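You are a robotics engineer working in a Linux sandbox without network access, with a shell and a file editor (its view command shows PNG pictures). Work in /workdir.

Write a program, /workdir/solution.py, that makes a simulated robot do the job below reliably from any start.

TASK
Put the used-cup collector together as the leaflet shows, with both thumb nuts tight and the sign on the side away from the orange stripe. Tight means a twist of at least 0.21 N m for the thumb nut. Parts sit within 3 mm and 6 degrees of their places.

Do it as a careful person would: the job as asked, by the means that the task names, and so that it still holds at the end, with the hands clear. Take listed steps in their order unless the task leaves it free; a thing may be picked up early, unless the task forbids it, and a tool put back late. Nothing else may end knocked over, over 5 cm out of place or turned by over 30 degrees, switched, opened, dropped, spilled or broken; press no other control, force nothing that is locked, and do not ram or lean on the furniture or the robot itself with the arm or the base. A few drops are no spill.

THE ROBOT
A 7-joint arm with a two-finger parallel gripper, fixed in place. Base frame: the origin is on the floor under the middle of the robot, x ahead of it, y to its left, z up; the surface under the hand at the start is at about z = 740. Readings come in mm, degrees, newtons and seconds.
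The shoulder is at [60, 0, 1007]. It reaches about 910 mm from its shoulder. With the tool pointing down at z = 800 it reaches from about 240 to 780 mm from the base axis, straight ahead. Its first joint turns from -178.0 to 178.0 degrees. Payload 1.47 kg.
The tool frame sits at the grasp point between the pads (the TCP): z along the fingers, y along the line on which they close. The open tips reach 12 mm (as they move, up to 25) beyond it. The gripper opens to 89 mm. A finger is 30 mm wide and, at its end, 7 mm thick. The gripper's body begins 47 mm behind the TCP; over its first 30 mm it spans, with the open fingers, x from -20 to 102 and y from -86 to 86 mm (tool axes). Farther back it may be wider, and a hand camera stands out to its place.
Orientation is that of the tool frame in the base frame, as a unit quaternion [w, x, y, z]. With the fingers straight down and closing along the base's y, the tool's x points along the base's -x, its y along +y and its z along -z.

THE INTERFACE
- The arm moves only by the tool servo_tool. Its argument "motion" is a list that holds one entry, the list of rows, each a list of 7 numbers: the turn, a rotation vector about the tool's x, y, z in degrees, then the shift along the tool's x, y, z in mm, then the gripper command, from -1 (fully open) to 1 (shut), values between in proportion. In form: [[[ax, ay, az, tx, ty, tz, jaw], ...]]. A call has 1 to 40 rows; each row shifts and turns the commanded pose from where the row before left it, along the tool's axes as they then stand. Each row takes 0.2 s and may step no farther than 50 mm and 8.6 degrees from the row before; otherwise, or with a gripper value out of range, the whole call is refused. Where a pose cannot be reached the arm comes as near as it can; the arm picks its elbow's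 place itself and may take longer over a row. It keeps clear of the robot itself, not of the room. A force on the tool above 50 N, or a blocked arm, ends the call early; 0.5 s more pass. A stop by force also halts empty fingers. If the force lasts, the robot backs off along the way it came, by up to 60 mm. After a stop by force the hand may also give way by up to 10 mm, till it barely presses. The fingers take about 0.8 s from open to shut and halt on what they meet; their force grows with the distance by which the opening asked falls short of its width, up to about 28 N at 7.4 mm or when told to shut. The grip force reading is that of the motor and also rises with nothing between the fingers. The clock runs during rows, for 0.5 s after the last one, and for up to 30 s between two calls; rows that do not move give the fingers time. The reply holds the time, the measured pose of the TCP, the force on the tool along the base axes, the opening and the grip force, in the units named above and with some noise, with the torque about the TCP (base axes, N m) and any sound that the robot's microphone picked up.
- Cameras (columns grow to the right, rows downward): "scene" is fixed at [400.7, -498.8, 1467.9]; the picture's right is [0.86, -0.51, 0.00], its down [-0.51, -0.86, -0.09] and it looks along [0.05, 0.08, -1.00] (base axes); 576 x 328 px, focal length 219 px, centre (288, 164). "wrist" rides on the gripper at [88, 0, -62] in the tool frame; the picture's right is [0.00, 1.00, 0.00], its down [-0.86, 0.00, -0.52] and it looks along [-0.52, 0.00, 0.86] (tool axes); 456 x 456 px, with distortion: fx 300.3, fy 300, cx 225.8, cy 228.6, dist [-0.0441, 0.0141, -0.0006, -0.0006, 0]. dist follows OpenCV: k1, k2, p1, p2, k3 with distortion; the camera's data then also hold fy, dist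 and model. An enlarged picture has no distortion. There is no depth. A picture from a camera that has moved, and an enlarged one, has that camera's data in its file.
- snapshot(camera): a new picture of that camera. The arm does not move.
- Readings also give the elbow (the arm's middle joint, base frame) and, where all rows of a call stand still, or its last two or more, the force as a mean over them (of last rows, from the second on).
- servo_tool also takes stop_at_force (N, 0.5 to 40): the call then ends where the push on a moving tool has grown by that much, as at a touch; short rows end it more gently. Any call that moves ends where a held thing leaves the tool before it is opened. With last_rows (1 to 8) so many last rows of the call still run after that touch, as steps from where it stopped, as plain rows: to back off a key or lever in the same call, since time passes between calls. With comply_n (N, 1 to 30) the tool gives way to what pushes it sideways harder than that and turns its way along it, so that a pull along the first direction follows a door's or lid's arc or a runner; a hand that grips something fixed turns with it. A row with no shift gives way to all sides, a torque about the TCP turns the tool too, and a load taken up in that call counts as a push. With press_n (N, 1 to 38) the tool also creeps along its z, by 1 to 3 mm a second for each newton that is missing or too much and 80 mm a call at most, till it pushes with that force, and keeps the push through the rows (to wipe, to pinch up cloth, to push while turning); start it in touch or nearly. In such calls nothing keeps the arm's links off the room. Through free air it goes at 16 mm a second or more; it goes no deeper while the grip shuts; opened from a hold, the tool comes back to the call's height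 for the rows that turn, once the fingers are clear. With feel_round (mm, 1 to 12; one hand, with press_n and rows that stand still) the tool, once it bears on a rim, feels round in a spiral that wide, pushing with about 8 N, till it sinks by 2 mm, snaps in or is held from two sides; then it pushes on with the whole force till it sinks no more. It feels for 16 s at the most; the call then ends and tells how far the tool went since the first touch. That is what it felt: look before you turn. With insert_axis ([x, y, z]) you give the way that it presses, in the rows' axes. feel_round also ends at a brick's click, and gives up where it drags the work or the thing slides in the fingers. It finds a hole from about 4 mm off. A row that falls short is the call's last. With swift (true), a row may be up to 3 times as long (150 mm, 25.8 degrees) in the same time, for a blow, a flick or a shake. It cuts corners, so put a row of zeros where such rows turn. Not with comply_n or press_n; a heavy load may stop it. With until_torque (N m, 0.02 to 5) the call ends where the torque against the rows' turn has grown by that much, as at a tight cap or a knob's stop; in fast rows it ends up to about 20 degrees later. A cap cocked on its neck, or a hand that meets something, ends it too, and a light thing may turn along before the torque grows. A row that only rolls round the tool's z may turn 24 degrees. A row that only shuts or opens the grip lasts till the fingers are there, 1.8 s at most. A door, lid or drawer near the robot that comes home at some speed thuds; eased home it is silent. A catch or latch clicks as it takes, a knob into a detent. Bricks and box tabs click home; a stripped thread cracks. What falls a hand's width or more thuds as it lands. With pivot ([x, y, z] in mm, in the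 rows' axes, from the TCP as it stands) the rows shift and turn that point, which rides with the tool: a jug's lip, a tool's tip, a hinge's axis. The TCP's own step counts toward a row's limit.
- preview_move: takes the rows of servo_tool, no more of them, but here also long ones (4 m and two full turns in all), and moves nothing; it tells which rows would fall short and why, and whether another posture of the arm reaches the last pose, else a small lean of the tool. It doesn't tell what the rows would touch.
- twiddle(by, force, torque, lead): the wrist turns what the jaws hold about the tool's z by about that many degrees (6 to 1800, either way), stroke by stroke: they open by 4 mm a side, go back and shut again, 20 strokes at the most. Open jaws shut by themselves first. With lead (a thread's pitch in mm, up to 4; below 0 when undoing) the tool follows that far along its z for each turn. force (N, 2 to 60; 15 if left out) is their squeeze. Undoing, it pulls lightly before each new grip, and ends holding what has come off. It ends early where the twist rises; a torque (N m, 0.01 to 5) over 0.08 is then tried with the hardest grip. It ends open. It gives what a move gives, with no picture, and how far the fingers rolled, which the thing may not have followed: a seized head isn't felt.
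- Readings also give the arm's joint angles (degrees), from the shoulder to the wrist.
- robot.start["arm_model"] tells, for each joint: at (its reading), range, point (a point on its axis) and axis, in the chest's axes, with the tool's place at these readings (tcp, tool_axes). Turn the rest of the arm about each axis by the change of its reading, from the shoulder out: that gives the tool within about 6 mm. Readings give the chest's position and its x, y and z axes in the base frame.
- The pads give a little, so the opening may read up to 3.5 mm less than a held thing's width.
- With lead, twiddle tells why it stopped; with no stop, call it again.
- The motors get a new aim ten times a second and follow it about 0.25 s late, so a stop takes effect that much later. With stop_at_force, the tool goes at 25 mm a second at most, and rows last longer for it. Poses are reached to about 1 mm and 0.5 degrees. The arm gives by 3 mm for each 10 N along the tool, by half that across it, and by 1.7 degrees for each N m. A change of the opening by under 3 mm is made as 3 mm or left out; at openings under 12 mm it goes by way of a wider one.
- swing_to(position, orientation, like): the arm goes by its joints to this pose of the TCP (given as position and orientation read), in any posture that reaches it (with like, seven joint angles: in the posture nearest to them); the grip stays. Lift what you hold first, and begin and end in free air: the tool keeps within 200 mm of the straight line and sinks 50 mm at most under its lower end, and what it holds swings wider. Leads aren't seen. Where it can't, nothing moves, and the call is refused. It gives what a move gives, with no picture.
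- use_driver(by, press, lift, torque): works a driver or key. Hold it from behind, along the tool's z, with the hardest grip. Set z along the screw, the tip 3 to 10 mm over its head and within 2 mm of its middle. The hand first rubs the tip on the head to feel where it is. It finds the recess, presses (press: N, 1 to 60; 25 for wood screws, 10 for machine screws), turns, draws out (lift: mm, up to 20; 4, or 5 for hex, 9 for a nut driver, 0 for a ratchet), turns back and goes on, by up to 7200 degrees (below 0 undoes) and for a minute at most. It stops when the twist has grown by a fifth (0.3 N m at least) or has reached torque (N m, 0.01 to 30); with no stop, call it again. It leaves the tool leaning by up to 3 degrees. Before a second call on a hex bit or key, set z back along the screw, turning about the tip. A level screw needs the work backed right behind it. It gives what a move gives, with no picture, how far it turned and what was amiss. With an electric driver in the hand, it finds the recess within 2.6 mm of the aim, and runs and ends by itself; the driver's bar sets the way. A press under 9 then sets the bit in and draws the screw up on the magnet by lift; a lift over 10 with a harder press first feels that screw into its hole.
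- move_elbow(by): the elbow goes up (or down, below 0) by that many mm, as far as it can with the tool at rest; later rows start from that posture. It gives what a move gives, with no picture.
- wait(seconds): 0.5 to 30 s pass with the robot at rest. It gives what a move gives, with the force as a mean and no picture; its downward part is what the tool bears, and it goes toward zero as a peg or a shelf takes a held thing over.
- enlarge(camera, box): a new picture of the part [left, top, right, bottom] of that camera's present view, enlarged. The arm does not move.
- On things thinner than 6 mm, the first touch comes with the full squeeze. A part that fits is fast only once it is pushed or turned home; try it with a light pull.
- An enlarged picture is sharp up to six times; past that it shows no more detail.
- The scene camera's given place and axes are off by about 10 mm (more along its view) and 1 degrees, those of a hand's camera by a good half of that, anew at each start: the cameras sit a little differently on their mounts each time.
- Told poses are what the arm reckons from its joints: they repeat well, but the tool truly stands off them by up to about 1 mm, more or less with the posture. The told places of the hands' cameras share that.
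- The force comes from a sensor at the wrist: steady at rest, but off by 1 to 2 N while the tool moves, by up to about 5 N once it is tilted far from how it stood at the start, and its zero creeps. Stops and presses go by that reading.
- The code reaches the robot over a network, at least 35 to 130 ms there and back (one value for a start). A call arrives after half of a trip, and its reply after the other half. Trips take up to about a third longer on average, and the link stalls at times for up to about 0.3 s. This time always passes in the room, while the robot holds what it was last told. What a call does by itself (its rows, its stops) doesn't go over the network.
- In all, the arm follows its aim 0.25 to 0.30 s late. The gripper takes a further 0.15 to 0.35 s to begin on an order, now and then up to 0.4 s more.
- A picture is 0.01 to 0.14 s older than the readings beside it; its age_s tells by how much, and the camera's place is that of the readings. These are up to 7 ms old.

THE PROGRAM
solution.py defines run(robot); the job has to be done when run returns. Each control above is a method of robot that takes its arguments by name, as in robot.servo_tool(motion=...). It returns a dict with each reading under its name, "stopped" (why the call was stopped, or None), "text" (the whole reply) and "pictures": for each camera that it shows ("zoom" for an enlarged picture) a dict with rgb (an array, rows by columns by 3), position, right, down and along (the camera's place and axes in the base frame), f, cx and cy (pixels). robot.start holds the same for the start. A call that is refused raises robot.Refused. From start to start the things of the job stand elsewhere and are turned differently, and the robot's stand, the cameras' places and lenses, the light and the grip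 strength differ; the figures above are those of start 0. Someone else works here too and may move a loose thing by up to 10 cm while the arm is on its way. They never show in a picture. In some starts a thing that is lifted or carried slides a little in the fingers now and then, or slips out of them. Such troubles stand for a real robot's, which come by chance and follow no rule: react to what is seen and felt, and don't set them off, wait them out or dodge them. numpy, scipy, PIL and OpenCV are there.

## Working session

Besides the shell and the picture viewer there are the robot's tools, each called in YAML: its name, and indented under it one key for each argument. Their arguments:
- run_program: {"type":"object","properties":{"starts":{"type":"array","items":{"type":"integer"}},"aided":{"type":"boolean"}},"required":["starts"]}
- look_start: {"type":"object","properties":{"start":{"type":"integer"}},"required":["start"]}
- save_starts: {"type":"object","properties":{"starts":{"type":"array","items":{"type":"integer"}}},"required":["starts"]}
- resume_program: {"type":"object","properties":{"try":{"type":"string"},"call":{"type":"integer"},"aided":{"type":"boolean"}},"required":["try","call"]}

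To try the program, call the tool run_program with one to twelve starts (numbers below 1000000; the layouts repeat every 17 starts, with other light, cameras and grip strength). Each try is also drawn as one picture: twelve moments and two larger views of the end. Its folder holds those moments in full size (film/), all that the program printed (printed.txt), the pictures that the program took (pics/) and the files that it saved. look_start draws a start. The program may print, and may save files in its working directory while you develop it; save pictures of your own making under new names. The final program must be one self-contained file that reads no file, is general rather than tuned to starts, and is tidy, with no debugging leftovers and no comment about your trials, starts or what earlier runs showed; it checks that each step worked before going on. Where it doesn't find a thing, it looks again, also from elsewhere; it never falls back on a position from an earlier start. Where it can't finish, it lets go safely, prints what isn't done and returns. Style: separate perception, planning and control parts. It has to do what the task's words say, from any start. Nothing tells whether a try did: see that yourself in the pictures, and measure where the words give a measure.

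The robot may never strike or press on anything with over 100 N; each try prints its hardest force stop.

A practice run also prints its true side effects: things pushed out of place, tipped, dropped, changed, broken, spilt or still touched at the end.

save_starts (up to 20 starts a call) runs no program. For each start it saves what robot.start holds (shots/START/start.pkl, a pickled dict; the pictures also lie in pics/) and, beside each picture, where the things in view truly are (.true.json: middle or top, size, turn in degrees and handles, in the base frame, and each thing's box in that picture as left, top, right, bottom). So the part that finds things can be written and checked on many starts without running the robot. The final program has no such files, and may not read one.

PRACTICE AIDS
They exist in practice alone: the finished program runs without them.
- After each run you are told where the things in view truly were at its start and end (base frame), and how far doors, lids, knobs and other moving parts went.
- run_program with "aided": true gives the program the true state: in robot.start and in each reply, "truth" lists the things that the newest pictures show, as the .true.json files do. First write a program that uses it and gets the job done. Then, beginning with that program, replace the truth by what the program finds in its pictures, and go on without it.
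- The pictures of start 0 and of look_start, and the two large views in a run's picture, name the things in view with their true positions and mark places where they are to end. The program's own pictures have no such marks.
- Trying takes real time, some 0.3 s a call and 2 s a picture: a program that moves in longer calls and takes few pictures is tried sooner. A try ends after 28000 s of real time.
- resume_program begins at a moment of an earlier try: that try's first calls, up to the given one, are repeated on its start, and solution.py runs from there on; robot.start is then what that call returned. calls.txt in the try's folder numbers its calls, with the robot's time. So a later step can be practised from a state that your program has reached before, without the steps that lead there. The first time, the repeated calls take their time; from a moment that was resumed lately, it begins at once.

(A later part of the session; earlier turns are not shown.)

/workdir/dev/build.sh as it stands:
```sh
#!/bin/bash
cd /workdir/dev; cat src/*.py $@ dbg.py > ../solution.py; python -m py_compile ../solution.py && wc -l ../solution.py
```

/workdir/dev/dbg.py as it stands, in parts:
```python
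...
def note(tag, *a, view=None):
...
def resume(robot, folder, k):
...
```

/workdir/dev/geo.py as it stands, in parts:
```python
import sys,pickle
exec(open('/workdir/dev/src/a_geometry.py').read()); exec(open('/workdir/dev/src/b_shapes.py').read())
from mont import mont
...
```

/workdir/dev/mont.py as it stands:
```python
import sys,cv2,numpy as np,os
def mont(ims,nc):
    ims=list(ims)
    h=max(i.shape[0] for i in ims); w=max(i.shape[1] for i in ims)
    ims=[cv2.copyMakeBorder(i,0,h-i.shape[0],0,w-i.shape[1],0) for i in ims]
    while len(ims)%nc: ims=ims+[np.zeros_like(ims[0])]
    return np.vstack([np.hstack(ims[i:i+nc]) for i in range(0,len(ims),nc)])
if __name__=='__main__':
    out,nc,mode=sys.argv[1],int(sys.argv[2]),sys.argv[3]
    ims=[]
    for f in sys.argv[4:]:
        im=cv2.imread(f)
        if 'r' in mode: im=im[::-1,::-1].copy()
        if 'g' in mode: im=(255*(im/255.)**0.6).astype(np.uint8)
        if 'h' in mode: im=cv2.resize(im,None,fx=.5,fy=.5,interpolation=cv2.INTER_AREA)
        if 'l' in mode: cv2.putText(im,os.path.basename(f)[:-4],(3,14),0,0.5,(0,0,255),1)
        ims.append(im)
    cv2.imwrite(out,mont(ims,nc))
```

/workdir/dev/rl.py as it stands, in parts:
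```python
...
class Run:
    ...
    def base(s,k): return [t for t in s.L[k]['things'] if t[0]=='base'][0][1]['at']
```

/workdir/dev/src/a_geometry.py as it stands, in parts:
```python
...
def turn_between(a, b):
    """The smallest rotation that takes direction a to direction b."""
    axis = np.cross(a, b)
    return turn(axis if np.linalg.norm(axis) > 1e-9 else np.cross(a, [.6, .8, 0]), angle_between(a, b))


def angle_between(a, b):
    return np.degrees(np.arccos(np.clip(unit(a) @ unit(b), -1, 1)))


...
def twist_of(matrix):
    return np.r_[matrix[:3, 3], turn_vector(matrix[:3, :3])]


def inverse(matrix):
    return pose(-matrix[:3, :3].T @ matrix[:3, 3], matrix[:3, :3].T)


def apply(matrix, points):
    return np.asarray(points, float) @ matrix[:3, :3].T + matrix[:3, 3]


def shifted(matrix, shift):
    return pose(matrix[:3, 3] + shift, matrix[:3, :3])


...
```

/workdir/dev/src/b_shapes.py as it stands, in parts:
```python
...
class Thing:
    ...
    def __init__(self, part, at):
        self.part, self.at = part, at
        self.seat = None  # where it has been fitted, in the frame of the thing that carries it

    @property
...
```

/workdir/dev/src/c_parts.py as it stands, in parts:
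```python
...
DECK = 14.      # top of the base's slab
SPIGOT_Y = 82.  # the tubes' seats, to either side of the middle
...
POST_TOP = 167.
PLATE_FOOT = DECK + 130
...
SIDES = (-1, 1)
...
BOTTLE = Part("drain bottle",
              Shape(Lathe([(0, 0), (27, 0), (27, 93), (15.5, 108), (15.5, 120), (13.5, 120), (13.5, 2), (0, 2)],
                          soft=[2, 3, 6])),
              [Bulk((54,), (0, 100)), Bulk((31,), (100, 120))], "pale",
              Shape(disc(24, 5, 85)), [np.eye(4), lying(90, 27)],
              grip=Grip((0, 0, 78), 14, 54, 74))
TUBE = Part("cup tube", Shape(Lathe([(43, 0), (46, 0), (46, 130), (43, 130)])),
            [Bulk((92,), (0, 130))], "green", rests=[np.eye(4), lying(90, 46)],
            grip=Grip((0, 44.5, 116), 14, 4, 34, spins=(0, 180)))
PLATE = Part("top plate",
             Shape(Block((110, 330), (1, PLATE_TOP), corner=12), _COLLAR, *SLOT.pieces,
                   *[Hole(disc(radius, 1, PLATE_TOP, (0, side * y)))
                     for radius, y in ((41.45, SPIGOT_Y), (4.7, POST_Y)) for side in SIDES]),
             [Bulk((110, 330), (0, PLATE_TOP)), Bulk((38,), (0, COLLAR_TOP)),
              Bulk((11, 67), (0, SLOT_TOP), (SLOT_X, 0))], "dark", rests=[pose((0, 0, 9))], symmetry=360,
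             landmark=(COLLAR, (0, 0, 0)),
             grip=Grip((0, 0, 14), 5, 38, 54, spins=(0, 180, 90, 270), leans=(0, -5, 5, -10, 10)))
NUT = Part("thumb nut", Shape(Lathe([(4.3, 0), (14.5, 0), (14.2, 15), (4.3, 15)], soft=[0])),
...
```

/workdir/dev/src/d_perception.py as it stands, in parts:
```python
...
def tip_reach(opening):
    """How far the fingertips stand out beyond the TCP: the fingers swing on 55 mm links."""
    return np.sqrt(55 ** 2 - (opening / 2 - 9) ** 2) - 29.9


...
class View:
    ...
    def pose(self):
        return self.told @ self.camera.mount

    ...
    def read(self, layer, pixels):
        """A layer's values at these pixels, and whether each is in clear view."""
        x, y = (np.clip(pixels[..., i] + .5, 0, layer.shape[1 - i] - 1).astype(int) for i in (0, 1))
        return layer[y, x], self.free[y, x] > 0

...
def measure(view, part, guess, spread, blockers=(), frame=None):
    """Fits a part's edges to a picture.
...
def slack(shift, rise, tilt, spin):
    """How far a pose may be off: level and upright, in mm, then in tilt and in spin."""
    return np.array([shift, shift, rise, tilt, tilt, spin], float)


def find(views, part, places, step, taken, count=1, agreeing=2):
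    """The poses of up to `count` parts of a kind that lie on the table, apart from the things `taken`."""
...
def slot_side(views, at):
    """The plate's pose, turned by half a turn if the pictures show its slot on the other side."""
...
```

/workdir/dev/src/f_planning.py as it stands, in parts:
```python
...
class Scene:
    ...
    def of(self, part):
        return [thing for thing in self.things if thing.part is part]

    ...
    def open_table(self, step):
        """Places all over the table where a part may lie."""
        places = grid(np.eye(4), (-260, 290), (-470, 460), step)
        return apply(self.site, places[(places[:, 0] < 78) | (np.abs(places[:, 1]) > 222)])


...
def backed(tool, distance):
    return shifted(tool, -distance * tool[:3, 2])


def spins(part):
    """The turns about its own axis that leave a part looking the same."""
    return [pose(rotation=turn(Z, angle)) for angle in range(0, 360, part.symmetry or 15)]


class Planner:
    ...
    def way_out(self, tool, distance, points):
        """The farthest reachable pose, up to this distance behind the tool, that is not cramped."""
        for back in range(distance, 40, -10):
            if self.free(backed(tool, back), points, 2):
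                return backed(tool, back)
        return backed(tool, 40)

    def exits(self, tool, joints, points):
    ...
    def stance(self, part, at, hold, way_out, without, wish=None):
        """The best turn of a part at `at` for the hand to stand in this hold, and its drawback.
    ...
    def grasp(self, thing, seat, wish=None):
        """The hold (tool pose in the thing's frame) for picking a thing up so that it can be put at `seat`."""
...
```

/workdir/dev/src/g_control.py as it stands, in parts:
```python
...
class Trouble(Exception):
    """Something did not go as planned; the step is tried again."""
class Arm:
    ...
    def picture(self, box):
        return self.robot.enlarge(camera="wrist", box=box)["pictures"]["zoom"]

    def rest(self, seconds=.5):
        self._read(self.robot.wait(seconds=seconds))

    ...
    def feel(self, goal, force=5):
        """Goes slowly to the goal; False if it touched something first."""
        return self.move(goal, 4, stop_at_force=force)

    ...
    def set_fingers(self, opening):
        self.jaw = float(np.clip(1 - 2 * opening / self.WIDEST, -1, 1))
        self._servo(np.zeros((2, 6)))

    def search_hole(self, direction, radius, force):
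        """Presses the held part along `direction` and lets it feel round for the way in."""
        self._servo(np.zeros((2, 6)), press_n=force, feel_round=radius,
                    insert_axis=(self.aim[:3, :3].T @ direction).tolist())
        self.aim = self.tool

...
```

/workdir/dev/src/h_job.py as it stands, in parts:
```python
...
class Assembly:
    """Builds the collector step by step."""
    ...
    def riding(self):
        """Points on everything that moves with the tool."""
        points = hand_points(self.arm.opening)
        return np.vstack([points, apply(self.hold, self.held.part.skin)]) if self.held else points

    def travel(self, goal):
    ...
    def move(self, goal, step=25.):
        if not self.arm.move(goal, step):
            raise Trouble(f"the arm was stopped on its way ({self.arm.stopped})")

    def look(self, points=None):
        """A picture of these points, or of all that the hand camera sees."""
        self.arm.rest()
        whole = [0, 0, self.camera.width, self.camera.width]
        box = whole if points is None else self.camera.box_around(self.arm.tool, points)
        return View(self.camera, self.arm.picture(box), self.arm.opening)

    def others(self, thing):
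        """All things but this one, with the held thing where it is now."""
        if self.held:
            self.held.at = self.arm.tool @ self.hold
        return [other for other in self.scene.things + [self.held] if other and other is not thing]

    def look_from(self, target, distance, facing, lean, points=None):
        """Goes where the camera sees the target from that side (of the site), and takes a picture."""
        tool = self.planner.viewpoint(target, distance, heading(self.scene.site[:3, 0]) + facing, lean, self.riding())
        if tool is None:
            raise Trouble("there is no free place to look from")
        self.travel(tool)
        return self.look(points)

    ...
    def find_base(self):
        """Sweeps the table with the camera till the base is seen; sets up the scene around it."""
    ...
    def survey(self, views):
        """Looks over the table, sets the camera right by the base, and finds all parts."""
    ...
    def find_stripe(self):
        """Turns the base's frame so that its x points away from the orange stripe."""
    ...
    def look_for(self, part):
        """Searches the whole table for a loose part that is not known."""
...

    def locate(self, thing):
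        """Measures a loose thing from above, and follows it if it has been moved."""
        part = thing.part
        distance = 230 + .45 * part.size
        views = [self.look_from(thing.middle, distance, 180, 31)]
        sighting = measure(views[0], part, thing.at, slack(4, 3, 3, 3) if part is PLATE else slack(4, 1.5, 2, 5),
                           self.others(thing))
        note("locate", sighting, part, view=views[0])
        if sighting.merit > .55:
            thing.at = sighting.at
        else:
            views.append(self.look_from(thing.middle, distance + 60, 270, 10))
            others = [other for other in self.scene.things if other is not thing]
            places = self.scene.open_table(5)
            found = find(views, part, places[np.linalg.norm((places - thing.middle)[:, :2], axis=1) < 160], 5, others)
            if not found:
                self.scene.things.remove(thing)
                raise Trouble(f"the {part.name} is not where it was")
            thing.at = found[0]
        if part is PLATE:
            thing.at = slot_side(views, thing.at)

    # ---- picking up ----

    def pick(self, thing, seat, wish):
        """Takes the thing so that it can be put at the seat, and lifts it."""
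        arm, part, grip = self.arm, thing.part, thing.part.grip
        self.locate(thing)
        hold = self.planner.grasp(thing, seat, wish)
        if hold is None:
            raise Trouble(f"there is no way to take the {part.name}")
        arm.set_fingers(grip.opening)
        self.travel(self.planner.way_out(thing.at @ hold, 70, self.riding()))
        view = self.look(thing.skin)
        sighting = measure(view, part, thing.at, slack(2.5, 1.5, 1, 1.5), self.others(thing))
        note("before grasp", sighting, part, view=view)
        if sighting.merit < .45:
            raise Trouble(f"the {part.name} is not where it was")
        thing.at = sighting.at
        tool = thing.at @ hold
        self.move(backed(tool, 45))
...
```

```bash
cd /workdir/runs/012_start6; tail -n +12 notes.txt | cut -c1-250; tail -8 calls_full.txt | cut -c1-420
```

```text
11/67 locate: cup tube m0.73 e0.75 v1.00 at[-19.2 254.5  -0.1] tilt0.1
12/72 before grasp: cup tube m0.73 e0.73 v0.94 at[-19.2 254.5  -0. ] tilt0.1
13/75 grip: 5.30 [0.1 0.  0. ]
14/79 in hand: cup tube m0.81 e0.81 v0.47 at[-16.9 254.7  38.5] tilt0.3 [-2.03  0.77  0.28 -0.36  0.21 -0.18] 5.30 [ 0.  -0.5 -1.4]
15/84 in hand: cup tube m0.51 e0.51 v0.33 at[  1.5 -82.5  39.2] tilt0.2 [-0.55 -0.11  1.14  0.05  0.12 -0.  ] 5.30 [ 0.  -0.3 -1.1]
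16/84 carrier: base m0.26 e0.69 v0.22 at[-0.7  0.1  0.1] tilt0.1 [-0.69  0.13  0.08 -0.05  0.02 -0.06]
17/86 lowered: [  -0.95    0.38   -1.53   -0.14    0.32 -149.73] None [-1.  0.  1.] [0.05 0.1  0.02]
18/90 fitted: cup tube m0.64 e0.64 v0.76 at[  0.3 -82.4  13.7] tilt0.1 [ 1.08 -0.51 -0.46  0.09 -0.07  0.  ]
19/94 locate: cup tube m0.68 e0.77 v0.98 at[-197.8  353.8    0.5] tilt0.1
20/99 before grasp: cup tube m0.72 e0.72 v0.94 at[-197.9  353.7    0.2] tilt0.2
21/102 grip: 0.00 [-0.1 -0.3 -0.1]
22/106 in hand: cup tube m0.37 e0.39 v0.47 at[-203.8  355.3   49.7] tilt0.6 [  6.62   0.57 -10.42  -0.49  -0.42   0.08] 0.00 [ 0.2 -0.5 -0.2]
23/110 in hand: cup tube m0.13 e0.26 v0.32 at[-1.2 69.4 52.7] tilt9.1 [-4.37 -0.27 -9.9   0.29  9.18 -0.09] 0.00 [-0.1 -0.3  0. ]
103 servo_tool {'rows': 3, 'sum': [0.0, 0.0, 0.0, -0.01, -0.03, -15.0], 'jaw': np.float64(1.0)} -> [362.8, 449.2, 881.2] [-0.1, -0.4, 0.1] [0.07, -0.03, -0.01] 0.0 23.1 ["joints allow a turn about the tool's z of: [330.0, -50.0]"]
104 servo_tool {'rows': 3, 'sum': [0.0, 0.0, 0.0, -0.02, -0.05, -25.0], 'jaw': np.float64(1.0)} -> [362.7, 448.8, 906.0] [0.3, -0.5, -0.2] [0.08, 0.04, -0.01] 0.0 22.5 ["joints allow a turn about the tool's z of: [330.0, -50.0]"]
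105 wait {'seconds': 0.5} -> [362.6, 448.8, 905.7] [0.2, -0.5, -0.2] [0.08, 0.03, -0.01] 0.0 23.0 []
106 enlarge {'camera': 'wrist', 'box': [0, 0, 456, 456]} -> 
107 swing_to {'position': [519.9, 150.2, 1095.5], 'like': [18.4, 1.1, 0.0, 94.6, -0.6, 84.0, 123.3]} -> [520.2, 150.3, 1095.4] [-0.1, -0.3, -0.2] [0.05, -0.01, 0.0] 0.0 22.7 []
108 servo_tool {'rows': 8, 'sum': [-0.01, 0.01, 0.0, -1.25, 1.88, 199.74], 'jaw': np.float64(1.0)} -> [520.7, 150.8, 895.8] [-0.2, -0.4, 0.0] [0.05, -0.04, 0.0] 0.0 22.8 ["joints allow a turn about the tool's z of: [50.0, -300.0]"]
109 wait {'seconds': 0.5} -> [520.4, 150.8, 895.9] [-0.1, -0.3, 0.0] [0.05, -0.02, 0.0] 0.0 23.0 []
110 enlarge {'camera': 'wrist', 'box': [0, 0, 456, 456]} -> 
```

```bash
cd /workdir/dev; python - <<'E'
p='src/h_job.py'; s=open(p).read()
a=s.index('    def locate(')
s=s[:a]+'''    def locate(self, thing):
        """Measures a loose thing and its loose neighbours from above, and follows those that have been moved."""
        distance = 250 + .4 * thing.part.size
        views = [self.look_from(thing.middle, distance, 180, 31)]
        gone = []
        for other in self.scene.things:
            if other.loose and np.linalg.norm(other.middle - thing.middle) < 170:
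                spread = slack(4, 3, 3, 3) if other.part is PLATE else slack(4, 1.5, 2, 5)
                sighting = measure(views[0], other.part, other.at, spread, self.others(other))
                if other is thing:
                    note("locate", sighting, other.part, view=views[0])
                if sighting.merit > .5 and other is thing:
                    thing.at = sighting.at
                elif sighting.merit < .3 and sighting.in_view > .7 or other is thing:
                    gone.append(other)
        if gone:
            note("gone", [other.part.name for other in gone])
            views.append(self.look_from(thing.middle, distance + 80, 270, 10))
            views.append(self.look_from(thing.middle, distance + 80, 90, 10))
        for other in gone:
            places = self.scene.open_table(5)
            places = places[np.linalg.norm((places - other.middle)[:, :2], axis=1) < 150]
            found = find(views, other.part, places, 5, [rest for rest in self.others(other) if rest not in gone])
            note("found again", other.part, [(inverse(self.base.at) @ at)[:3, 3] for at in found], view=views[-1])
            if found:
                other.at = found[0]
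            elif other is thing:
                self.scene.things.remove(thing)
                raise Trouble(f"the {thing.part.name} is not where it was")
        if thing.part is PLATE:
            thing.at = slot_side(views, thing.at)

    # ---- picking up ----

    def pick(self, thing, seat, wish):
        """Takes the thing so that it can be put at the seat, and lifts it."""
        arm, part, grip = self.arm, thing.part, thing.part.grip
        self.locate(thing)
        hold = self.planner.grasp(thing, seat, wish)
        if hold is None:
            raise Trouble(f"there is no way to take the {part.name}")
        arm.set_fingers(grip.opening)
        standoff = max(apply(inverse(hold), part.skin)[:, 2].min() * -1 + tip_reach(grip.opening) + 10, 20)
        self.travel(self.planner.way_out(thing.at @ hold, int(min(standoff, 70)), self.riding()))
        view = self.look(thing.skin)
        sighting = measure(view, part, thing.at, slack(2.5, 1.5, 1, 1.5), self.others(thing))
        note("before grasp", sighting, part, view=view)
        if sighting.merit < .4:
            raise Trouble(f"the {part.name} is not where it was")
        thing.at = sighting.at
        tool, clear = thing.at @ hold, arm.aim
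        self.move(backed(tool, (inverse(clear) @ tool)[2, 3]))
        if not arm.feel(tool, 4):
            note("met", twist_of(inverse(tool) @ arm.tool), arm.force, arm.torque, arm.opening, arm.stopped, view=self.look())
            self.move(clear)
            raise Trouble(f"the fingers met something on the way to the {part.name}")
        arm.set_fingers(0)
        note("grip", arm.opening, arm.force)
        if not self.fingers_on(part):
            arm.set_fingers(grip.opening)
            self.move(clear)
            raise Trouble(f"the fingers missed the {part.name}")
        self.scene.things.remove(thing)
        self.held, self.hold, thing.source = thing, inverse(hold), thing.at
        self.move(shifted(tool, 15 * Z), 5)
        self.move(shifted(tool, 40 * Z), 10)
        self.check_hold()

    def fingers_on(self, part):
        return max(part.grip.width - 4.5, 1) < self.arm.opening < part.grip.width + 4

    def check_hold(self):
        """Measures how the held thing sits in the fingers now; returns the picture."""
        part = self.held.part
        view = self.look()
        frame = view.tool @ pose((0, 0, tip_reach(self.arm.opening) - part.grip.bite))
        sighting = max((measure(view, part, view.tool @ self.hold, np.array(spread), self.others(self.held), frame)
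                        for spread in ([1.5, .6, 1.5, .5, 2, .5], [4, .6, 7, .5, 7, .5])), key=lambda s: s.edges)
        note("in hand", sighting, part, twist_of(inverse(frame) @ sighting.at @ inverse(view.tool @ self.hold) @ frame),
             self.arm.opening, self.arm.force, view=view)
        if self.arm.opening < 1 or sighting.merit < .3:
            raise Trouble(f"the {part.name} is not in the fingers as it was")
        self.hold = inverse(view.tool) @ sighting.at
        return view

    # ---- putting in place ----

    def carrying_to(self, at):
        """The tool pose that brings the held thing to `at`, with as little turning as its shape allows."""
        now = self.arm.aim @ self.hold
        if self.held.part.symmetry:
            at = min((at @ spin for spin in spins(self.held.part)), key=lambda p: angle_between(p[:3, 0], now[:3, 0]))
        else:
            at = pose(at[:3, 3], turn_between(now[:3, 2], at[:3, 2]) @ now[:3, :3])
        return at @ inverse(self.hold)

    def bring_over(self, at, height, wish=None):
        """Carries the held thing to this height above the pose `at`."""
        hold = inverse(self.hold)
        spin = self.planner.stance(self.held.part, at, hold, Z, [], wish)[1]
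        if spin is None:
            raise Trouble(f"the {self.held.part.name} cannot be put there as it is held")
        self.travel(shifted(at @ spin @ hold, height * Z))

    def measure_carrier(self, carrier, view):
        sighting = measure(view, carrier.part, carrier.at, slack(1.2, .5, .1, .2), self.others(carrier))
        note("carrier", sighting, carrier.part, twist_of(inverse(carrier.at) @ sighting.at), view=view)
        return sighting

    def insert(self, carrier, seat, depth, wish):
        """Brings the held thing over its seat and lowers it in; it engages `depth` above the seat."""
        arm, part = self.arm, self.held.part
        self.bring_over(carrier.at @ seat, depth + 18, wish)
        for _ in range(3):
            view = self.check_hold()
            sighting = self.measure_carrier(carrier, view)
            target = (sighting.at if sighting.edges > .5 and sighting.in_view > .15 else carrier.at) @ seat
            self.move(self.carrying_to(shifted(target, (depth + 4) * Z)), 5)
            note("over", twist_of(inverse(target) @ arm.tool @ self.hold))
            goal = self.carrying_to(shifted(target, -3 * Z))
            arm.feel(goal, 5)
            note("lowered", twist_of(inverse(target) @ arm.tool @ self.hold), arm.stopped, arm.force, arm.torque)
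            if (arm.tool @ self.hold - target)[2, 3] > 2:
                arm.search_hole(-Z, 4, 8)
                note("searched", twist_of(inverse(target) @ arm.tool @ self.hold))
            if (arm.tool @ self.hold - target)[2, 3] < 2:
                return target
            self.move(shifted(arm.aim, (depth + 14 - (arm.tool @ self.hold - target)[2, 3]) * Z), 10)
        raise Trouble(f"the {part.name} does not go in")

    def let_go(self):
        """Opens the fingers and draws them back."""
        thing = self.held
        thing.at = self.arm.tool @ self.hold
        self.arm.set_fingers(thing.part.grip.opening)
        self.held = self.hold = None
        self.scene.things.append(thing)
        self.move(self.planner.way_out(self.arm.aim, 70, self.riding()), 10)
        return thing

    def put_back(self):
        """Sets the held thing down where it was taken from."""
        source = self.held.source
        self.bring_over(source, 40)
        self.move(self.carrying_to(shifted(source, 25 * Z)), 10)
        self.arm.feel(self.carrying_to(shifted(source, -3 * Z)), 4)
        self.let_go()

    def recover(self):
        """Gets the hand empty and free after a trouble."""
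        self.arm.rest()
        if self.held and self.arm.opening < 1:
            note("dropped", self.held.part, apply(inverse(self.base.at), self.arm.tool[:3, 3]), view=self.look())
            self.held = self.hold = None
        if self.held:
            self.put_back()

    def fit(self, part, carrier, seat, depth, wish=None):
        for _ in range(self.TRIES):
            try:
                self.recover()
                loose = [thing for thing in self.scene.of(part) if thing.loose] or [self.look_for(part)]
                thing = min(loose, key=lambda t: np.linalg.norm(t.middle - (carrier.at @ seat)[:3, 3]))
                self.pick(thing, carrier.at @ seat, wish)
                target = self.insert(carrier, seat, depth, wish)
                self.let_go()
                view = self.look(thing.skin)
                sighting = measure(view, part, target, slack(1.5, 1.5, 1.5, 1.5), self.others(thing))
                note("fitted", sighting, part, twist_of(inverse(target) @ sighting.at), view=view)
                thing.at, thing.loose = (sighting.at if part is PLATE else target), False
                return thing
            except Trouble as trouble:
                note("TROUBLE", str(trouble))
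                print(trouble)
        raise Trouble(f"the {part.name} could not be fitted")


def run(robot):
    job = Assembly(robot)
    job.survey([job.find_base()])
    note("things", [(t.part.name, twist_of(inverse(job.base.at) @ t.at).round(1).tolist()) for t in job.scene.things])
    job.find_stripe()
    job.fit(BOTTLE, job.base, pose((0, 0, DECK)), 8)
    for side in SIDES:
        job.fit(TUBE, job.base, pose((0, side * SPIGOT_Y, DECK)), 12)
    note("tubes done")
    job.TRIES = 2
    job.fit(PLATE, job.base, pose((0, 0, PLATE_FOOT)), POST_TOP - PLATE_FOOT)
'''
open(p,'w').write(s)
p='src/b_shapes.py'; s=open(p).read()
s=s.replace('''        self.seat = None  # where it has been fitted, in the frame of the thing that carries it
''','''        self.loose = part.grip is not None  # it is still to be fitted
        self.source = at  # where it was last picked up
''')
open(p,'w').write(s)
p='src/f_planning.py'; s=open(p).read()
s=s.replace('''        return backed(tool, 40)
''','''        return backed(tool, min(distance, 40))
''')
open(p,'w').write(s)
E
./build.sh
```

```text
1406 ../solution.py
```

run_program:
  starts: [6]

```text
start 6: the program ran to its end; ended at 227 s after 150 calls; force stops 0; side effects: none; picture: runs/013_start6/film.png
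truly, at the start (base frame, mm): drain bottle middle [547.0, -172.0, 800.0], turned -82.0 degrees; top plate middle [395.0, 50.0, 761.0], turned -90.0 degrees; cup tube middle [362.0, 405.0, 805.0], turned -133.0 degrees; cup tube middle [541.0, 305.0, 805.0], turned 51.0 degrees; drain funnel middle [734.0, -206.0, 775.0], turned -57.0 degrees; strainer middle [399.0, -200.0, 752.0], turned -53.0 degrees; cup sign middle [466.0, -285.0, 795.0], turned -90.0 degrees; thumb nut middle [394.0, -307.0, 747.0], turned -36.0 degrees; thumb nut middle [473.0, -169.0, 747.0], turned -149.0 degrees; cup collector base middle [560.0, 50.0, 824.0], turned -90.0 degrees; cup collector leaflet middle [744.0, 50.0, 973.0], turned -90.0 degrees
truly, at the end (base frame, mm): drain bottle middle [560.0, 49.0, 814.0], turned -67.0 degrees; top plate middle [395.0, 50.0, 761.0], turned -90.0 degrees; cup tube middle [560.0, 133.0, 819.0], turned -31.0 degrees; cup tube middle [560.0, -32.0, 819.0], turned 21.0 degrees; drain funnel middle [734.0, -206.0, 775.0], turned -57.0 degrees; strainer middle [399.0, -200.0, 752.0], turned -53.0 degrees; cup sign middle [466.0, -285.0, 795.0], turned -90.0 degrees; thumb nut middle [394.0, -307.0, 747.0], turned -36.0 degrees; thumb nut middle [473.0, -169.0, 747.0], turned -149.0 degrees; cup collector base middle [560.0, 50.0, 824.0], turned -90.0 degrees; cup collector leaflet middle [744.0, 50.0, 973.0], turned -90.0 degrees
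the fingers met something on the way to the top plate
the fingers met something on the way to the top plate
Traceback (most recent call last):
  File "solution.py", line 1328, in run
    job.fit(PLATE, job.base, pose((0, 0, PLATE_FOOT)), POST_TOP - PLATE_FOOT)
    ~~~~~~~^^^^^^^^^^^^^^^^^^^^^^^^^^^^^^^^^^^^^^^^^^^^^^^^^^^^^^^^^^^^^^^^^^
  File "solution.py", line 1315, in fit
    raise Trouble(f"the {part.name} could not be fitted")
<run_path>.Trouble: the top plate could not be fitted
real 158 s, cpu 42 s
```

```bash
cd /workdir/runs/013_start6; tail -n +4 notes.txt | grep -vE "carrier|over:|grip:" | cut -c1-220
```

```text
3/41 locate: drain bottle m0.97 e0.97 v1.00 at[ -12.8 -222.6   -2.8] tilt0.2
4/46 before grasp: drain bottle m0.84 e0.84 v0.97 at[ -12.7 -222.1    0.2] tilt0.1
6/53 in hand: drain bottle m0.90 e0.90 v0.54 at[ -12.1 -222.1   40.6] tilt0.7 [-0.4  -0.1  -1.03  0.17 -0.61  0.  ] 54.00 [ 0.   0.  -0.4]
7/58 in hand: drain bottle m0.94 e0.94 v0.54 at[ 0.  -1.7 40.6] tilt0.2 [ 0.16  0.09 -0.06  0.09 -0.1   0.  ] 54.00 [-0.2 -0.2 -0.5]
10/60 lowered: [ 0.16  0.26  0.77 -0.02 -0.11 14.84] stopped in row 4: the force on the tool  [-0.1  0.2  1. ] [0.08 0.01 0.  ]
11/64 fitted: drain bottle m0.76 e0.76 v1.00 at[ 0.4 -1.1 14.1] tilt0.1 [ 0.32 -1.08  0.12 -0.07  0.07 -0.  ]
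12/69 locate: cup tube m0.67 e0.77 v1.00 at[-19.2 254.5   0.2] tilt0.1
13/74 before grasp: cup tube m0.61 e0.61 v0.83 at[-19.  254.8  -0.6] tilt0.0
15/81 in hand: cup tube m0.83 e0.83 v0.47 at[-19.6 254.   39.2] tilt0.4 [-0.99  0.72 -0.35 -0.31 -0.19 -0.01] 5.30 [-0.2 -0.2 -1.3]
16/86 in hand: cup tube m0.68 e0.68 v0.47 at[  1.3 -83.   44.1] tilt0.3 [-0.65  0.14  0.95  0.09  0.24 -0.01] 5.30 [ 0.2 -0.5 -1.2]
19/88 lowered: [  0.03   0.69  -1.53   0.04   0.06 -29.81] None [-1.6  1.8  0.8] [0.13 0.15 0.04]
20/92 fitted: cup tube m0.70 e0.70 v0.85 at[  0.5 -82.7  13.4] tilt0.1 [ 0.29 -0.55 -0.8  -0.06  0.06 -0.  ]
21/97 locate: cup tube m0.70 e0.76 v0.98 at[-197.9  353.9    0.8] tilt0.1
22/102 before grasp: cup tube m0.68 e0.68 v0.82 at[-198.3  354.1    0.1] tilt0.0
24/109 in hand: cup tube m0.81 e0.81 v0.47 at[-196.2  352.5   38.9] tilt0.3 [-0.82  0.72  0.22 -0.29 -0.28 -0.07] 5.30 [ 0.  -0.3 -1.5]
25/113 in hand: cup tube m0.74 e0.74 v0.35 at[ 0.5 83.4 43.8] tilt0.1 [ 0.06  0.11  0.36  0.07 -0.06  0.  ] 5.30 [ 0.  -0.5 -1.4]
28/115 lowered: [  0.15  -0.56  -1.    -0.02   0.11 104.77] None [-1.  -1.   2.7] [0.05 0.1  0.01]
29/119 fitted: cup tube m0.70 e0.70 v0.77 at[ 0.3 82.4 13.7] tilt0.1 [ 0.35  0.53 -0.35 -0.04  0.05  0.  ]
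30/119 tubes done:
31/124 locate: top plate m0.62 e0.62 v0.97 at[-165.    -0.5   10.7] tilt1.1
32/129 before grasp: top plate m0.69 e0.69 v0.75 at[-164.9   -0.2   10.4] tilt0.1
33/133 met: [ 0.05 -0.86 -0.81 -0.06 -0.08  0.06] [-0.3 -0.4  0.9] [ 0.06 -0.03  0.  ] 54.00 stopped in row 6: the force on the tool 
34/134 TROUBLE: the fingers met something on the way to the top plate
35/140 locate: top plate m0.62 e0.62 v0.98 at[-165.3   -0.6   10.5] tilt1.3
36/145 before grasp: top plate m0.70 e0.70 v0.75 at[-165.1   -0.1   10.4] tilt0.1
37/149 met: [-0.08 -0.59 -0.9  -0.03  0.1   0.09] [-0.6 -0.5  0.4] [ 0.07 -0.06  0.  ] 54.00 stopped in row 6: the force on the tool 
38/150 TROUBLE: the fingers met something on the way to the top plate
```

```bash
cd /workdir/runs/013_start6; sed -n '127,135p' calls_full.txt | cut -c1-400;  python ../../dev/mont.py ../../dev/m1.png 2 l n032.png n033.png
```

```text
127 servo_tool {'rows': 2, 'sum': [-0.0, -0.0, -0.0, -0.01, -0.72, 39.99], 'jaw': np.float64(-0.21)} -> [397.0, 50.1, 803.5] [-0.1, -0.4, -0.4] [0.08, -0.02, 0.0] 54.0 0.1 ["joints allow a turn about the tool's z of: [80.0, -270.0]"]
128 wait {'seconds': 0.5} -> [397.2, 50.1, 803.9] [-0.1, -0.5, 0.0] [0.07, -0.01, 0.0] 54.0 0.1 []
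129 enlarge {'camera': 'wrist', 'box': [0, 0, 456, 456]} -> 
130 servo_tool {'rows': 1, 'sum': [1.09, 0.07, -0.05, -0.4, 0.91, 0.0], 'jaw': np.float64(-0.21)} -> [396.2, 50.1, 803.9] [-0.2, -0.3, -0.1] [0.05, -0.03, 0.0] 54.0 0.1 ["joints allow a turn about the tool's z of: [80.0, -280.0]"]
131 servo_tool {'stop_at_force': 4, 'rows': 6, 'sum': [0.0, 0.0, 0.0, 0.0, 0.0, 20.32], 'jaw': np.float64(-0.21)} -> [396.8, 50.3, 784.0] [-0.3, -0.4, 0.9] [0.06, -0.03, 0.0] 54.0 0.1 stopped in row 6: the force on the tool changed by as much as was asked; the commanded pose now lies on the row's line, as far along as the tool got ["joints allow a turn about the tool's z of: [70.0, -270.0]"]
132 wait {'seconds': 0.5} -> [395.8, 50.3, 784.2] [-0.1, -0.4, 0.4] [0.06, -0.02, 0.0] 54.0 0.1 []
133 enlarge {'camera': 'wrist', 'box': [0, 0, 456, 456]} -> 
134 servo_tool {'rows': 1, 'sum': [-1.09, -0.07, 0.05, 0.4, -0.91, -19.49], 'jaw': np.float64(-0.21)} -> [396.3, 50.0, 803.0] [0.0, -0.4, -0.5] [0.07, -0.01, 0.0] 54.0 0.1 ["joints allow a turn about the tool's z of: [80.0, -270.0]"]
135 wait {'seconds': 0.5} -> [397.2, 49.9, 803.5] [-0.1, -0.4, -0.3] [0.06, -0.01, 0.0] 54.0 0.2 []
```

View /workdir/dev/m1.png

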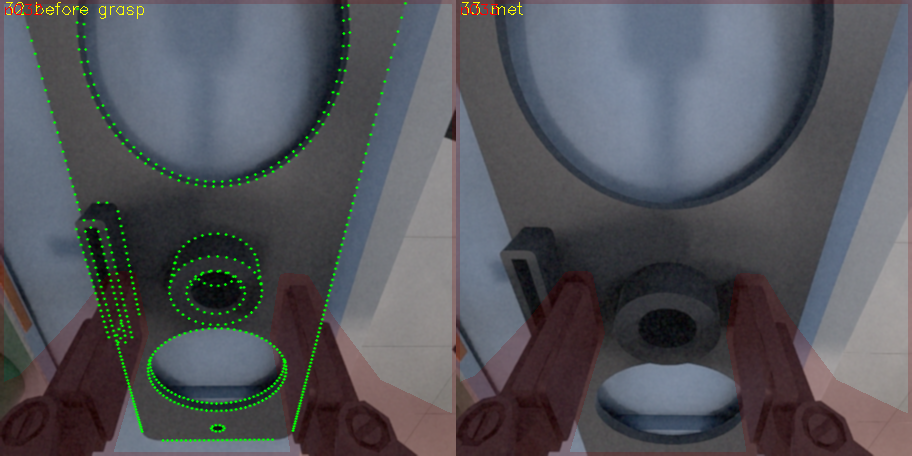

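```bash
cd /workdir/dev; sed -i 's/grip=Grip((0, 0, 14), 5, 38, 54,/grip=Grip((0, 0, 14), 6, 38, 46,/' src/c_parts.py; cat > x.py <<'E'


def experiment(robot):
    job = resume(robot, '013_start6', 30)
    job.TRIES = 1
    job.fit(PLATE, job.base, pose((0, 0, PLATE_FOOT)), POST_TOP - PLATE_FOOT)
E
./build.sh x.py
```

```text
1412 ../solution.py
```

resume_program:
  try: "013_start6"
  call: 119

```text
start 6: the program ran to its end; ended at 213 s after 18 calls; force stops 0; side effects: none; picture: runs/014_start6/film.png
truly, at the start (base frame, mm): drain bottle middle [547.0, -172.0, 800.0], turned -82.0 degrees; top plate middle [395.0, 50.0, 761.0], turned -90.0 degrees; cup tube middle [362.0, 405.0, 805.0], turned -133.0 degrees; cup tube middle [541.0, 305.0, 805.0], turned 51.0 degrees; drain funnel middle [734.0, -206.0, 775.0], turned -57.0 degrees; strainer middle [399.0, -200.0, 752.0], turned -53.0 degrees; cup sign middle [466.0, -285.0, 795.0], turned -90.0 degrees; thumb nut middle [394.0, -307.0, 747.0], turned -36.0 degrees; thumb nut middle [473.0, -169.0, 747.0], turned -149.0 degrees; cup collector base middle [560.0, 50.0, 824.0], turned -90.0 degrees; cup collector leaflet middle [744.0, 50.0, 973.0], turned -90.0 degrees
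truly, at the end (base frame, mm): drain bottle middle [560.0, 49.0, 814.0], turned -67.0 degrees; top plate middle [388.0, 49.0, 761.0], turned -89.0 degrees; cup tube middle [560.0, 133.0, 819.0], turned -31.0 degrees; cup tube middle [560.0, -32.0, 819.0], turned 21.0 degrees; drain funnel middle [734.0, -206.0, 775.0], turned -57.0 degrees; strainer middle [399.0, -200.0, 752.0], turned -53.0 degrees; cup sign middle [466.0, -285.0, 795.0], turned -90.0 degrees; thumb nut middle [394.0, -307.0, 747.0], turned -36.0 degrees; thumb nut middle [473.0, -169.0, 747.0], turned -149.0 degrees; cup collector base middle [560.0, 50.0, 824.0], turned -90.0 degrees; cup collector leaflet middle [744.0, 50.0, 973.0], turned -90.0 degrees
the arm was stopped on its way (stopped in row 4: the held thing left the tool; the commanded pose is now the measured one)
Traceback (most recent call last):
  File "solution.py", line 1334, in experiment
    job.fit(PLATE, job.base, pose((0, 0, PLATE_FOOT)), POST_TOP - PLATE_FOOT)
    ~~~~~~~^^^^^^^^^^^^^^^^^^^^^^^^^^^^^^^^^^^^^^^^^^^^^^^^^^^^^^^^^^^^^^^^^^
  File "solution.py", line 1315, in fit
    raise Trouble(f"the {part.name} could not be fitted")
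<run_path>.Trouble: the top plate could not be fitted
real 20 s, cpu 4 s
```

```bash
cd /workdir/runs/; cd $(ls -d 014*); pwd; cat notes.txt | cut -c1-220; tail -12 calls_full.txt | sed 's/\["joints allow[^"]*"//' | cut -c1-400
```

```text
/workdir/runs/014_start6
0/124 locate: top plate m0.70 e0.70 v0.97 at[-165.3   -0.5   10.7] tilt1.1
1/129 before grasp: top plate m0.75 e0.75 v0.72 at[-165.2   -0.1   10.4] tilt0.1
2/132 grip: 37.90 [ 0.1 -0.3  0. ]
3/136 in hand: top plate m0.76 e0.76 v0.57 at[-163.9    0.2   50.1] tilt0.1 [-1.56 -0.13  0.45 -0.09 -0.12 -0.06] 37.90 [-0.1 -0.2 -1.7]
4/137 TROUBLE: the arm was stopped on its way (stopped in row 4: the held thing left the tool; the commanded pose is now the measured one)
126 swing_to {'position': [396.3, 50.0, 845.7], 'like': [8.4, -12.6, 0.0, 152.2, 0.1, 41.4, 98.3]} -> [396.1, 50.1, 845.7] [0.0, -0.3, -0.2] [0.05, 0.01, 0.01] 46.1 0.0 []
127 servo_tool {'rows': 2, 'sum': [0.01, -0.0, -0.0, -0.1, -0.99, 40.2], 'jaw': np.float64(-0.03)} -> [396.4, 50.2, 805.4] [0.1, -0.3, -0.1] [0.06, 0.02, 0.0] 46.1 0.0 ]
128 wait {'seconds': 0.5} -> [396.8, 50.0, 805.9] [0.0, -0.4, 0.0] [0.06, 0.0, -0.01] 46.1 0.0 []
129 enlarge {'camera': 'wrist', 'box': [0, 0, 456, 456]} -> 
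130 servo_tool {'rows': 1, 'sum': [1.01, 0.01, -0.03, -0.38, 0.86, 0.0], 'jaw': np.float64(-0.03)} -> [395.7, 49.9, 806.1] [-0.2, -0.3, 0.0] [0.06, -0.03, 0.0] 46.1 0.0 ]
131 servo_tool {'stop_at_force': 4, 'rows': 6, 'sum': [0.0, 0.0, 0.0, -0.0, -0.0, 23.35], 'jaw': np.float64(-0.03)} -> [395.8, 50.1, 782.8] [-0.3, -0.1, -0.2] [0.02, -0.05, 0.0] 46.1 0.0 ]
132 servo_tool {'rows': 2, 'sum': [0.0, 0.0, 0.0, 0.0, 0.0, 0.0], 'jaw': np.float64(1.0)} -> [395.7, 50.1, 782.8] [0.1, -0.3, 0.0] [0.06, -0.09, 0.01] 37.9 28.0 ]
133 servo_tool {'rows': 3, 'sum': [0.0, 0.0, 0.0, 0.02, -0.01, -15.0], 'jaw': np.float64(1.0)} -> [396.0, 50.1, 797.5] [-0.2, -0.4, -2.0] [0.06, -0.03, 0.0] 37.9 28.3 ]
134 servo_tool {'rows': 3, 'sum': [0.0, 0.0, 0.0, 0.04, -0.01, -25.0], 'jaw': np.float64(1.0)} -> [395.4, 50.5, 822.6] [0.0, -0.4, -1.7] [0.07, 0.0, -0.01] 37.9 27.8 ]
135 wait {'seconds': 0.5} -> [395.4, 50.5, 822.3] [-0.1, -0.2, -1.7] [0.04, -0.01, -0.01] 37.9 28.0 []
136 enlarge {'camera': 'wrist', 'box': [0, 0, 456, 456]} -> 
137 servo_tool {'rows': 4, 'sum': [0.0, 0.0, 0.0, 5.39, 35.36, -71.56], 'jaw': np.float64(1.0)} -> [367.6, 46.5, 879.1] [-0.1, -0.4, -0.2] [0.06, -0.02, 0.0] 0.0 22.9 stopped in row 4: the held thing left the tool; the commanded pose is now the measured one ]
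```

```bash
cd /workdir/dev; python - <<'E'
p='src/h_job.py'; s=open(p).read()
s=s.replace('''            self.held = self.hold = None
        if self.held:
            self.put_back()''','''            self.held.at = shifted(self.held.source, (self.arm.tool @ self.hold - self.held.source)[:3, 3] * [1, 1, 0])
            self.scene.things.append(self.held)
            self.held = self.hold = None
        if self.held:
            self.put_back()''')
open(p,'w').write(s)
E
sed -i 's/TRIES = 1/TRIES = 3/' x.py; ./build.sh x.py; cat > last.sh <<'E'
#!/bin/bash
cd /workdir/runs; d=$(ls -d [0-9]* | tail -1); echo $d; cd $d; grep -vE "${3:-XXXX}" notes.txt | tail -${1:-30} | cut -c1-230; [ "${2:-0}" != 0 ] && tail -$2 calls_full.txt | sed 's/\["joints allow[^"]*"//; s/np.float64//; s/; the commanded pose now lies[^\[]*//' | grep -v enlarge | cut -c1-520
E
chmod +x last.sh
```

```text
1414 ../solution.py
```

resume_program:
  try: "013_start6"
  call: 119

```text
start 6: the program ran to its end; ended at 229 s after 29 calls; force stops 0; side effects: none; picture: runs/015_start6/film.png
truly, at the start (base frame, mm): drain bottle middle [547.0, -172.0, 800.0], turned -82.0 degrees; top plate middle [395.0, 50.0, 761.0], turned -90.0 degrees; cup tube middle [362.0, 405.0, 805.0], turned -133.0 degrees; cup tube middle [541.0, 305.0, 805.0], turned 51.0 degrees; drain funnel middle [734.0, -206.0, 775.0], turned -57.0 degrees; strainer middle [399.0, -200.0, 752.0], turned -53.0 degrees; cup sign middle [466.0, -285.0, 795.0], turned -90.0 degrees; thumb nut middle [394.0, -307.0, 747.0], turned -36.0 degrees; thumb nut middle [473.0, -169.0, 747.0], turned -149.0 degrees; cup collector base middle [560.0, 50.0, 824.0], turned -90.0 degrees; cup collector leaflet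 middle [744.0, 50.0, 973.0], turned -90.0 degrees
truly, at the end (base frame, mm): drain bottle middle [560.0, 49.0, 814.0], turned -67.0 degrees; top plate middle [560.0, 50.0, 895.0], turned -90.0 degrees; cup tube middle [560.0, 133.0, 819.0], turned -31.0 degrees; cup tube middle [560.0, -32.0, 819.0], turned 21.0 degrees; drain funnel middle [734.0, -206.0, 775.0], turned -57.0 degrees; strainer middle [399.0, -200.0, 752.0], turned -53.0 degrees; cup sign middle [466.0, -285.0, 795.0], turned -90.0 degrees; thumb nut middle [394.0, -307.0, 747.0], turned -36.0 degrees; thumb nut middle [473.0, -169.0, 747.0], turned -149.0 degrees; cup collector leaflet middle [744.0, 50.0, 973.0], turned -90.0 degrees; cup collector base middle [560.0, 50.0, 824.0], turned -90.0 degrees
real 40 s, cpu 6 s
```

```bash
/workdir/dev/last.sh 30 9
```

```text
015_start6
0/124 locate: top plate m0.71 e0.71 v0.97 at[-165.2   -0.6   10.8] tilt1.1
1/129 before grasp: top plate m0.75 e0.75 v0.72 at[-165.2   -0.2   10.4] tilt0.1
2/132 grip: 37.90 [ 0.  -0.4  0. ]
3/136 in hand: top plate m0.76 e0.76 v0.56 at[-163.9   -0.4   50.6] tilt0.1 [-1.4  -0.11  0.12  0.12 -0.11 -0.07] 37.90 [-0.1 -0.4 -1.9]
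4/141 in hand: top plate m0.70 e0.70 v0.57 at[  1.2  -1.  181.1] tilt0.2 [-0.   -0.01  3.86 -0.12 -0.01 -0.12] 37.90 [-0.3 -0.4 -1.8]
5/141 carrier: base m0.00 e0.00 v0.00 at[0. 0. 0.] tilt0.0 [0. 0. 0. 0. 0. 0.]
6/142 over: [ 0.24 -0.04 26.58 -0.04 -0.08  0.15]
7/143 lowered: [-0.12  1.31 21.68  0.04  0.01  0.31] stopped in row 4: the force on the tool  [-1.   1.3 -2.1] [ 0.11 -0.03  0.08]
8/144 searched: [-0.63  0.79 -0.13 -0.77  0.01 -0.82]
9/148 fitted: top plate m0.71 e0.71 v0.81 at[  0.3  -0.5 144.1] tilt0.1 [ 0.31 -0.48  0.12 -0.07 -0.01 -0.12]
140 wait {'seconds': 0.5} -> [560.8, 49.6, 957.1] [-0.3, -0.4, -1.8] [0.07, -0.03, -0.01] 37.9 27.9 []
142 servo_tool {'rows': 3, 'sum': [0.12, 0.01, 0.12, -0.03, 0.06, 10.14], 'jaw': (1.0)} -> [560.7, 49.2, 946.6] [-0.1, 0.1, -1.5] [0.0, -0.03, 0.0] 37.9 28.2 ]
143 servo_tool {'stop_at_force': 5, 'rows': 8, 'sum': [-0.0, 0.0, -0.0, -0.06, 0.05, 30.0], 'jaw': (1.0)} -> [560.4, 50.5, 941.7] [-1.0, 1.3, -2.1] [0.11, -0.03, 0.08] 37.9 27.4 stopped in row 4: the force on the tool changed by as much as was asked
144 servo_tool {'press_n': 8, 'feel_round': 4, 'insert_axis': [-0.002082384987922014, 0.0015176739340290902, 0.999996680165114], 'rows': 2, 'sum': [0.0, 0.0, 0.0, 0.0, 0.0, 0.0], 'jaw': (1.0)} -> [559.9, 50.5, 919.9] [0.0, -0.1, -0.2] [0.02, -0.11, 0.0] 37.9 27.8 stopped in row 2: it sank and bears again, or is held from two sides; the commanded pose is now the measured one , 'the tool went since the first touch: [-0.5, -0.1, -13.9]']
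145 servo_tool {'rows': 2, 'sum': [0.0, 0.0, 0.0, 0.0, 0.0, 0.0], 'jaw': (-0.03)} -> [559.9, 50.5, 919.9] [-0.3, -0.1, 0.2] [0.02, -0.04, 0.0] 45.6 0.1 ]
146 servo_tool {'rows': 7, 'sum': [0.0, 0.0, 0.0, 0.0, -0.0, -70.0], 'jaw': (-0.03)} -> [559.8, 51.5, 989.9] [-0.1, -0.1, 0.0] [0.03, -0.02, -0.01] 45.6 0.1 ]
147 wait {'seconds': 0.5} -> [559.7, 51.4, 989.5] [-0.1, -0.3, -0.1] [0.05, -0.02, 0.0] 45.6 0.0 []
```

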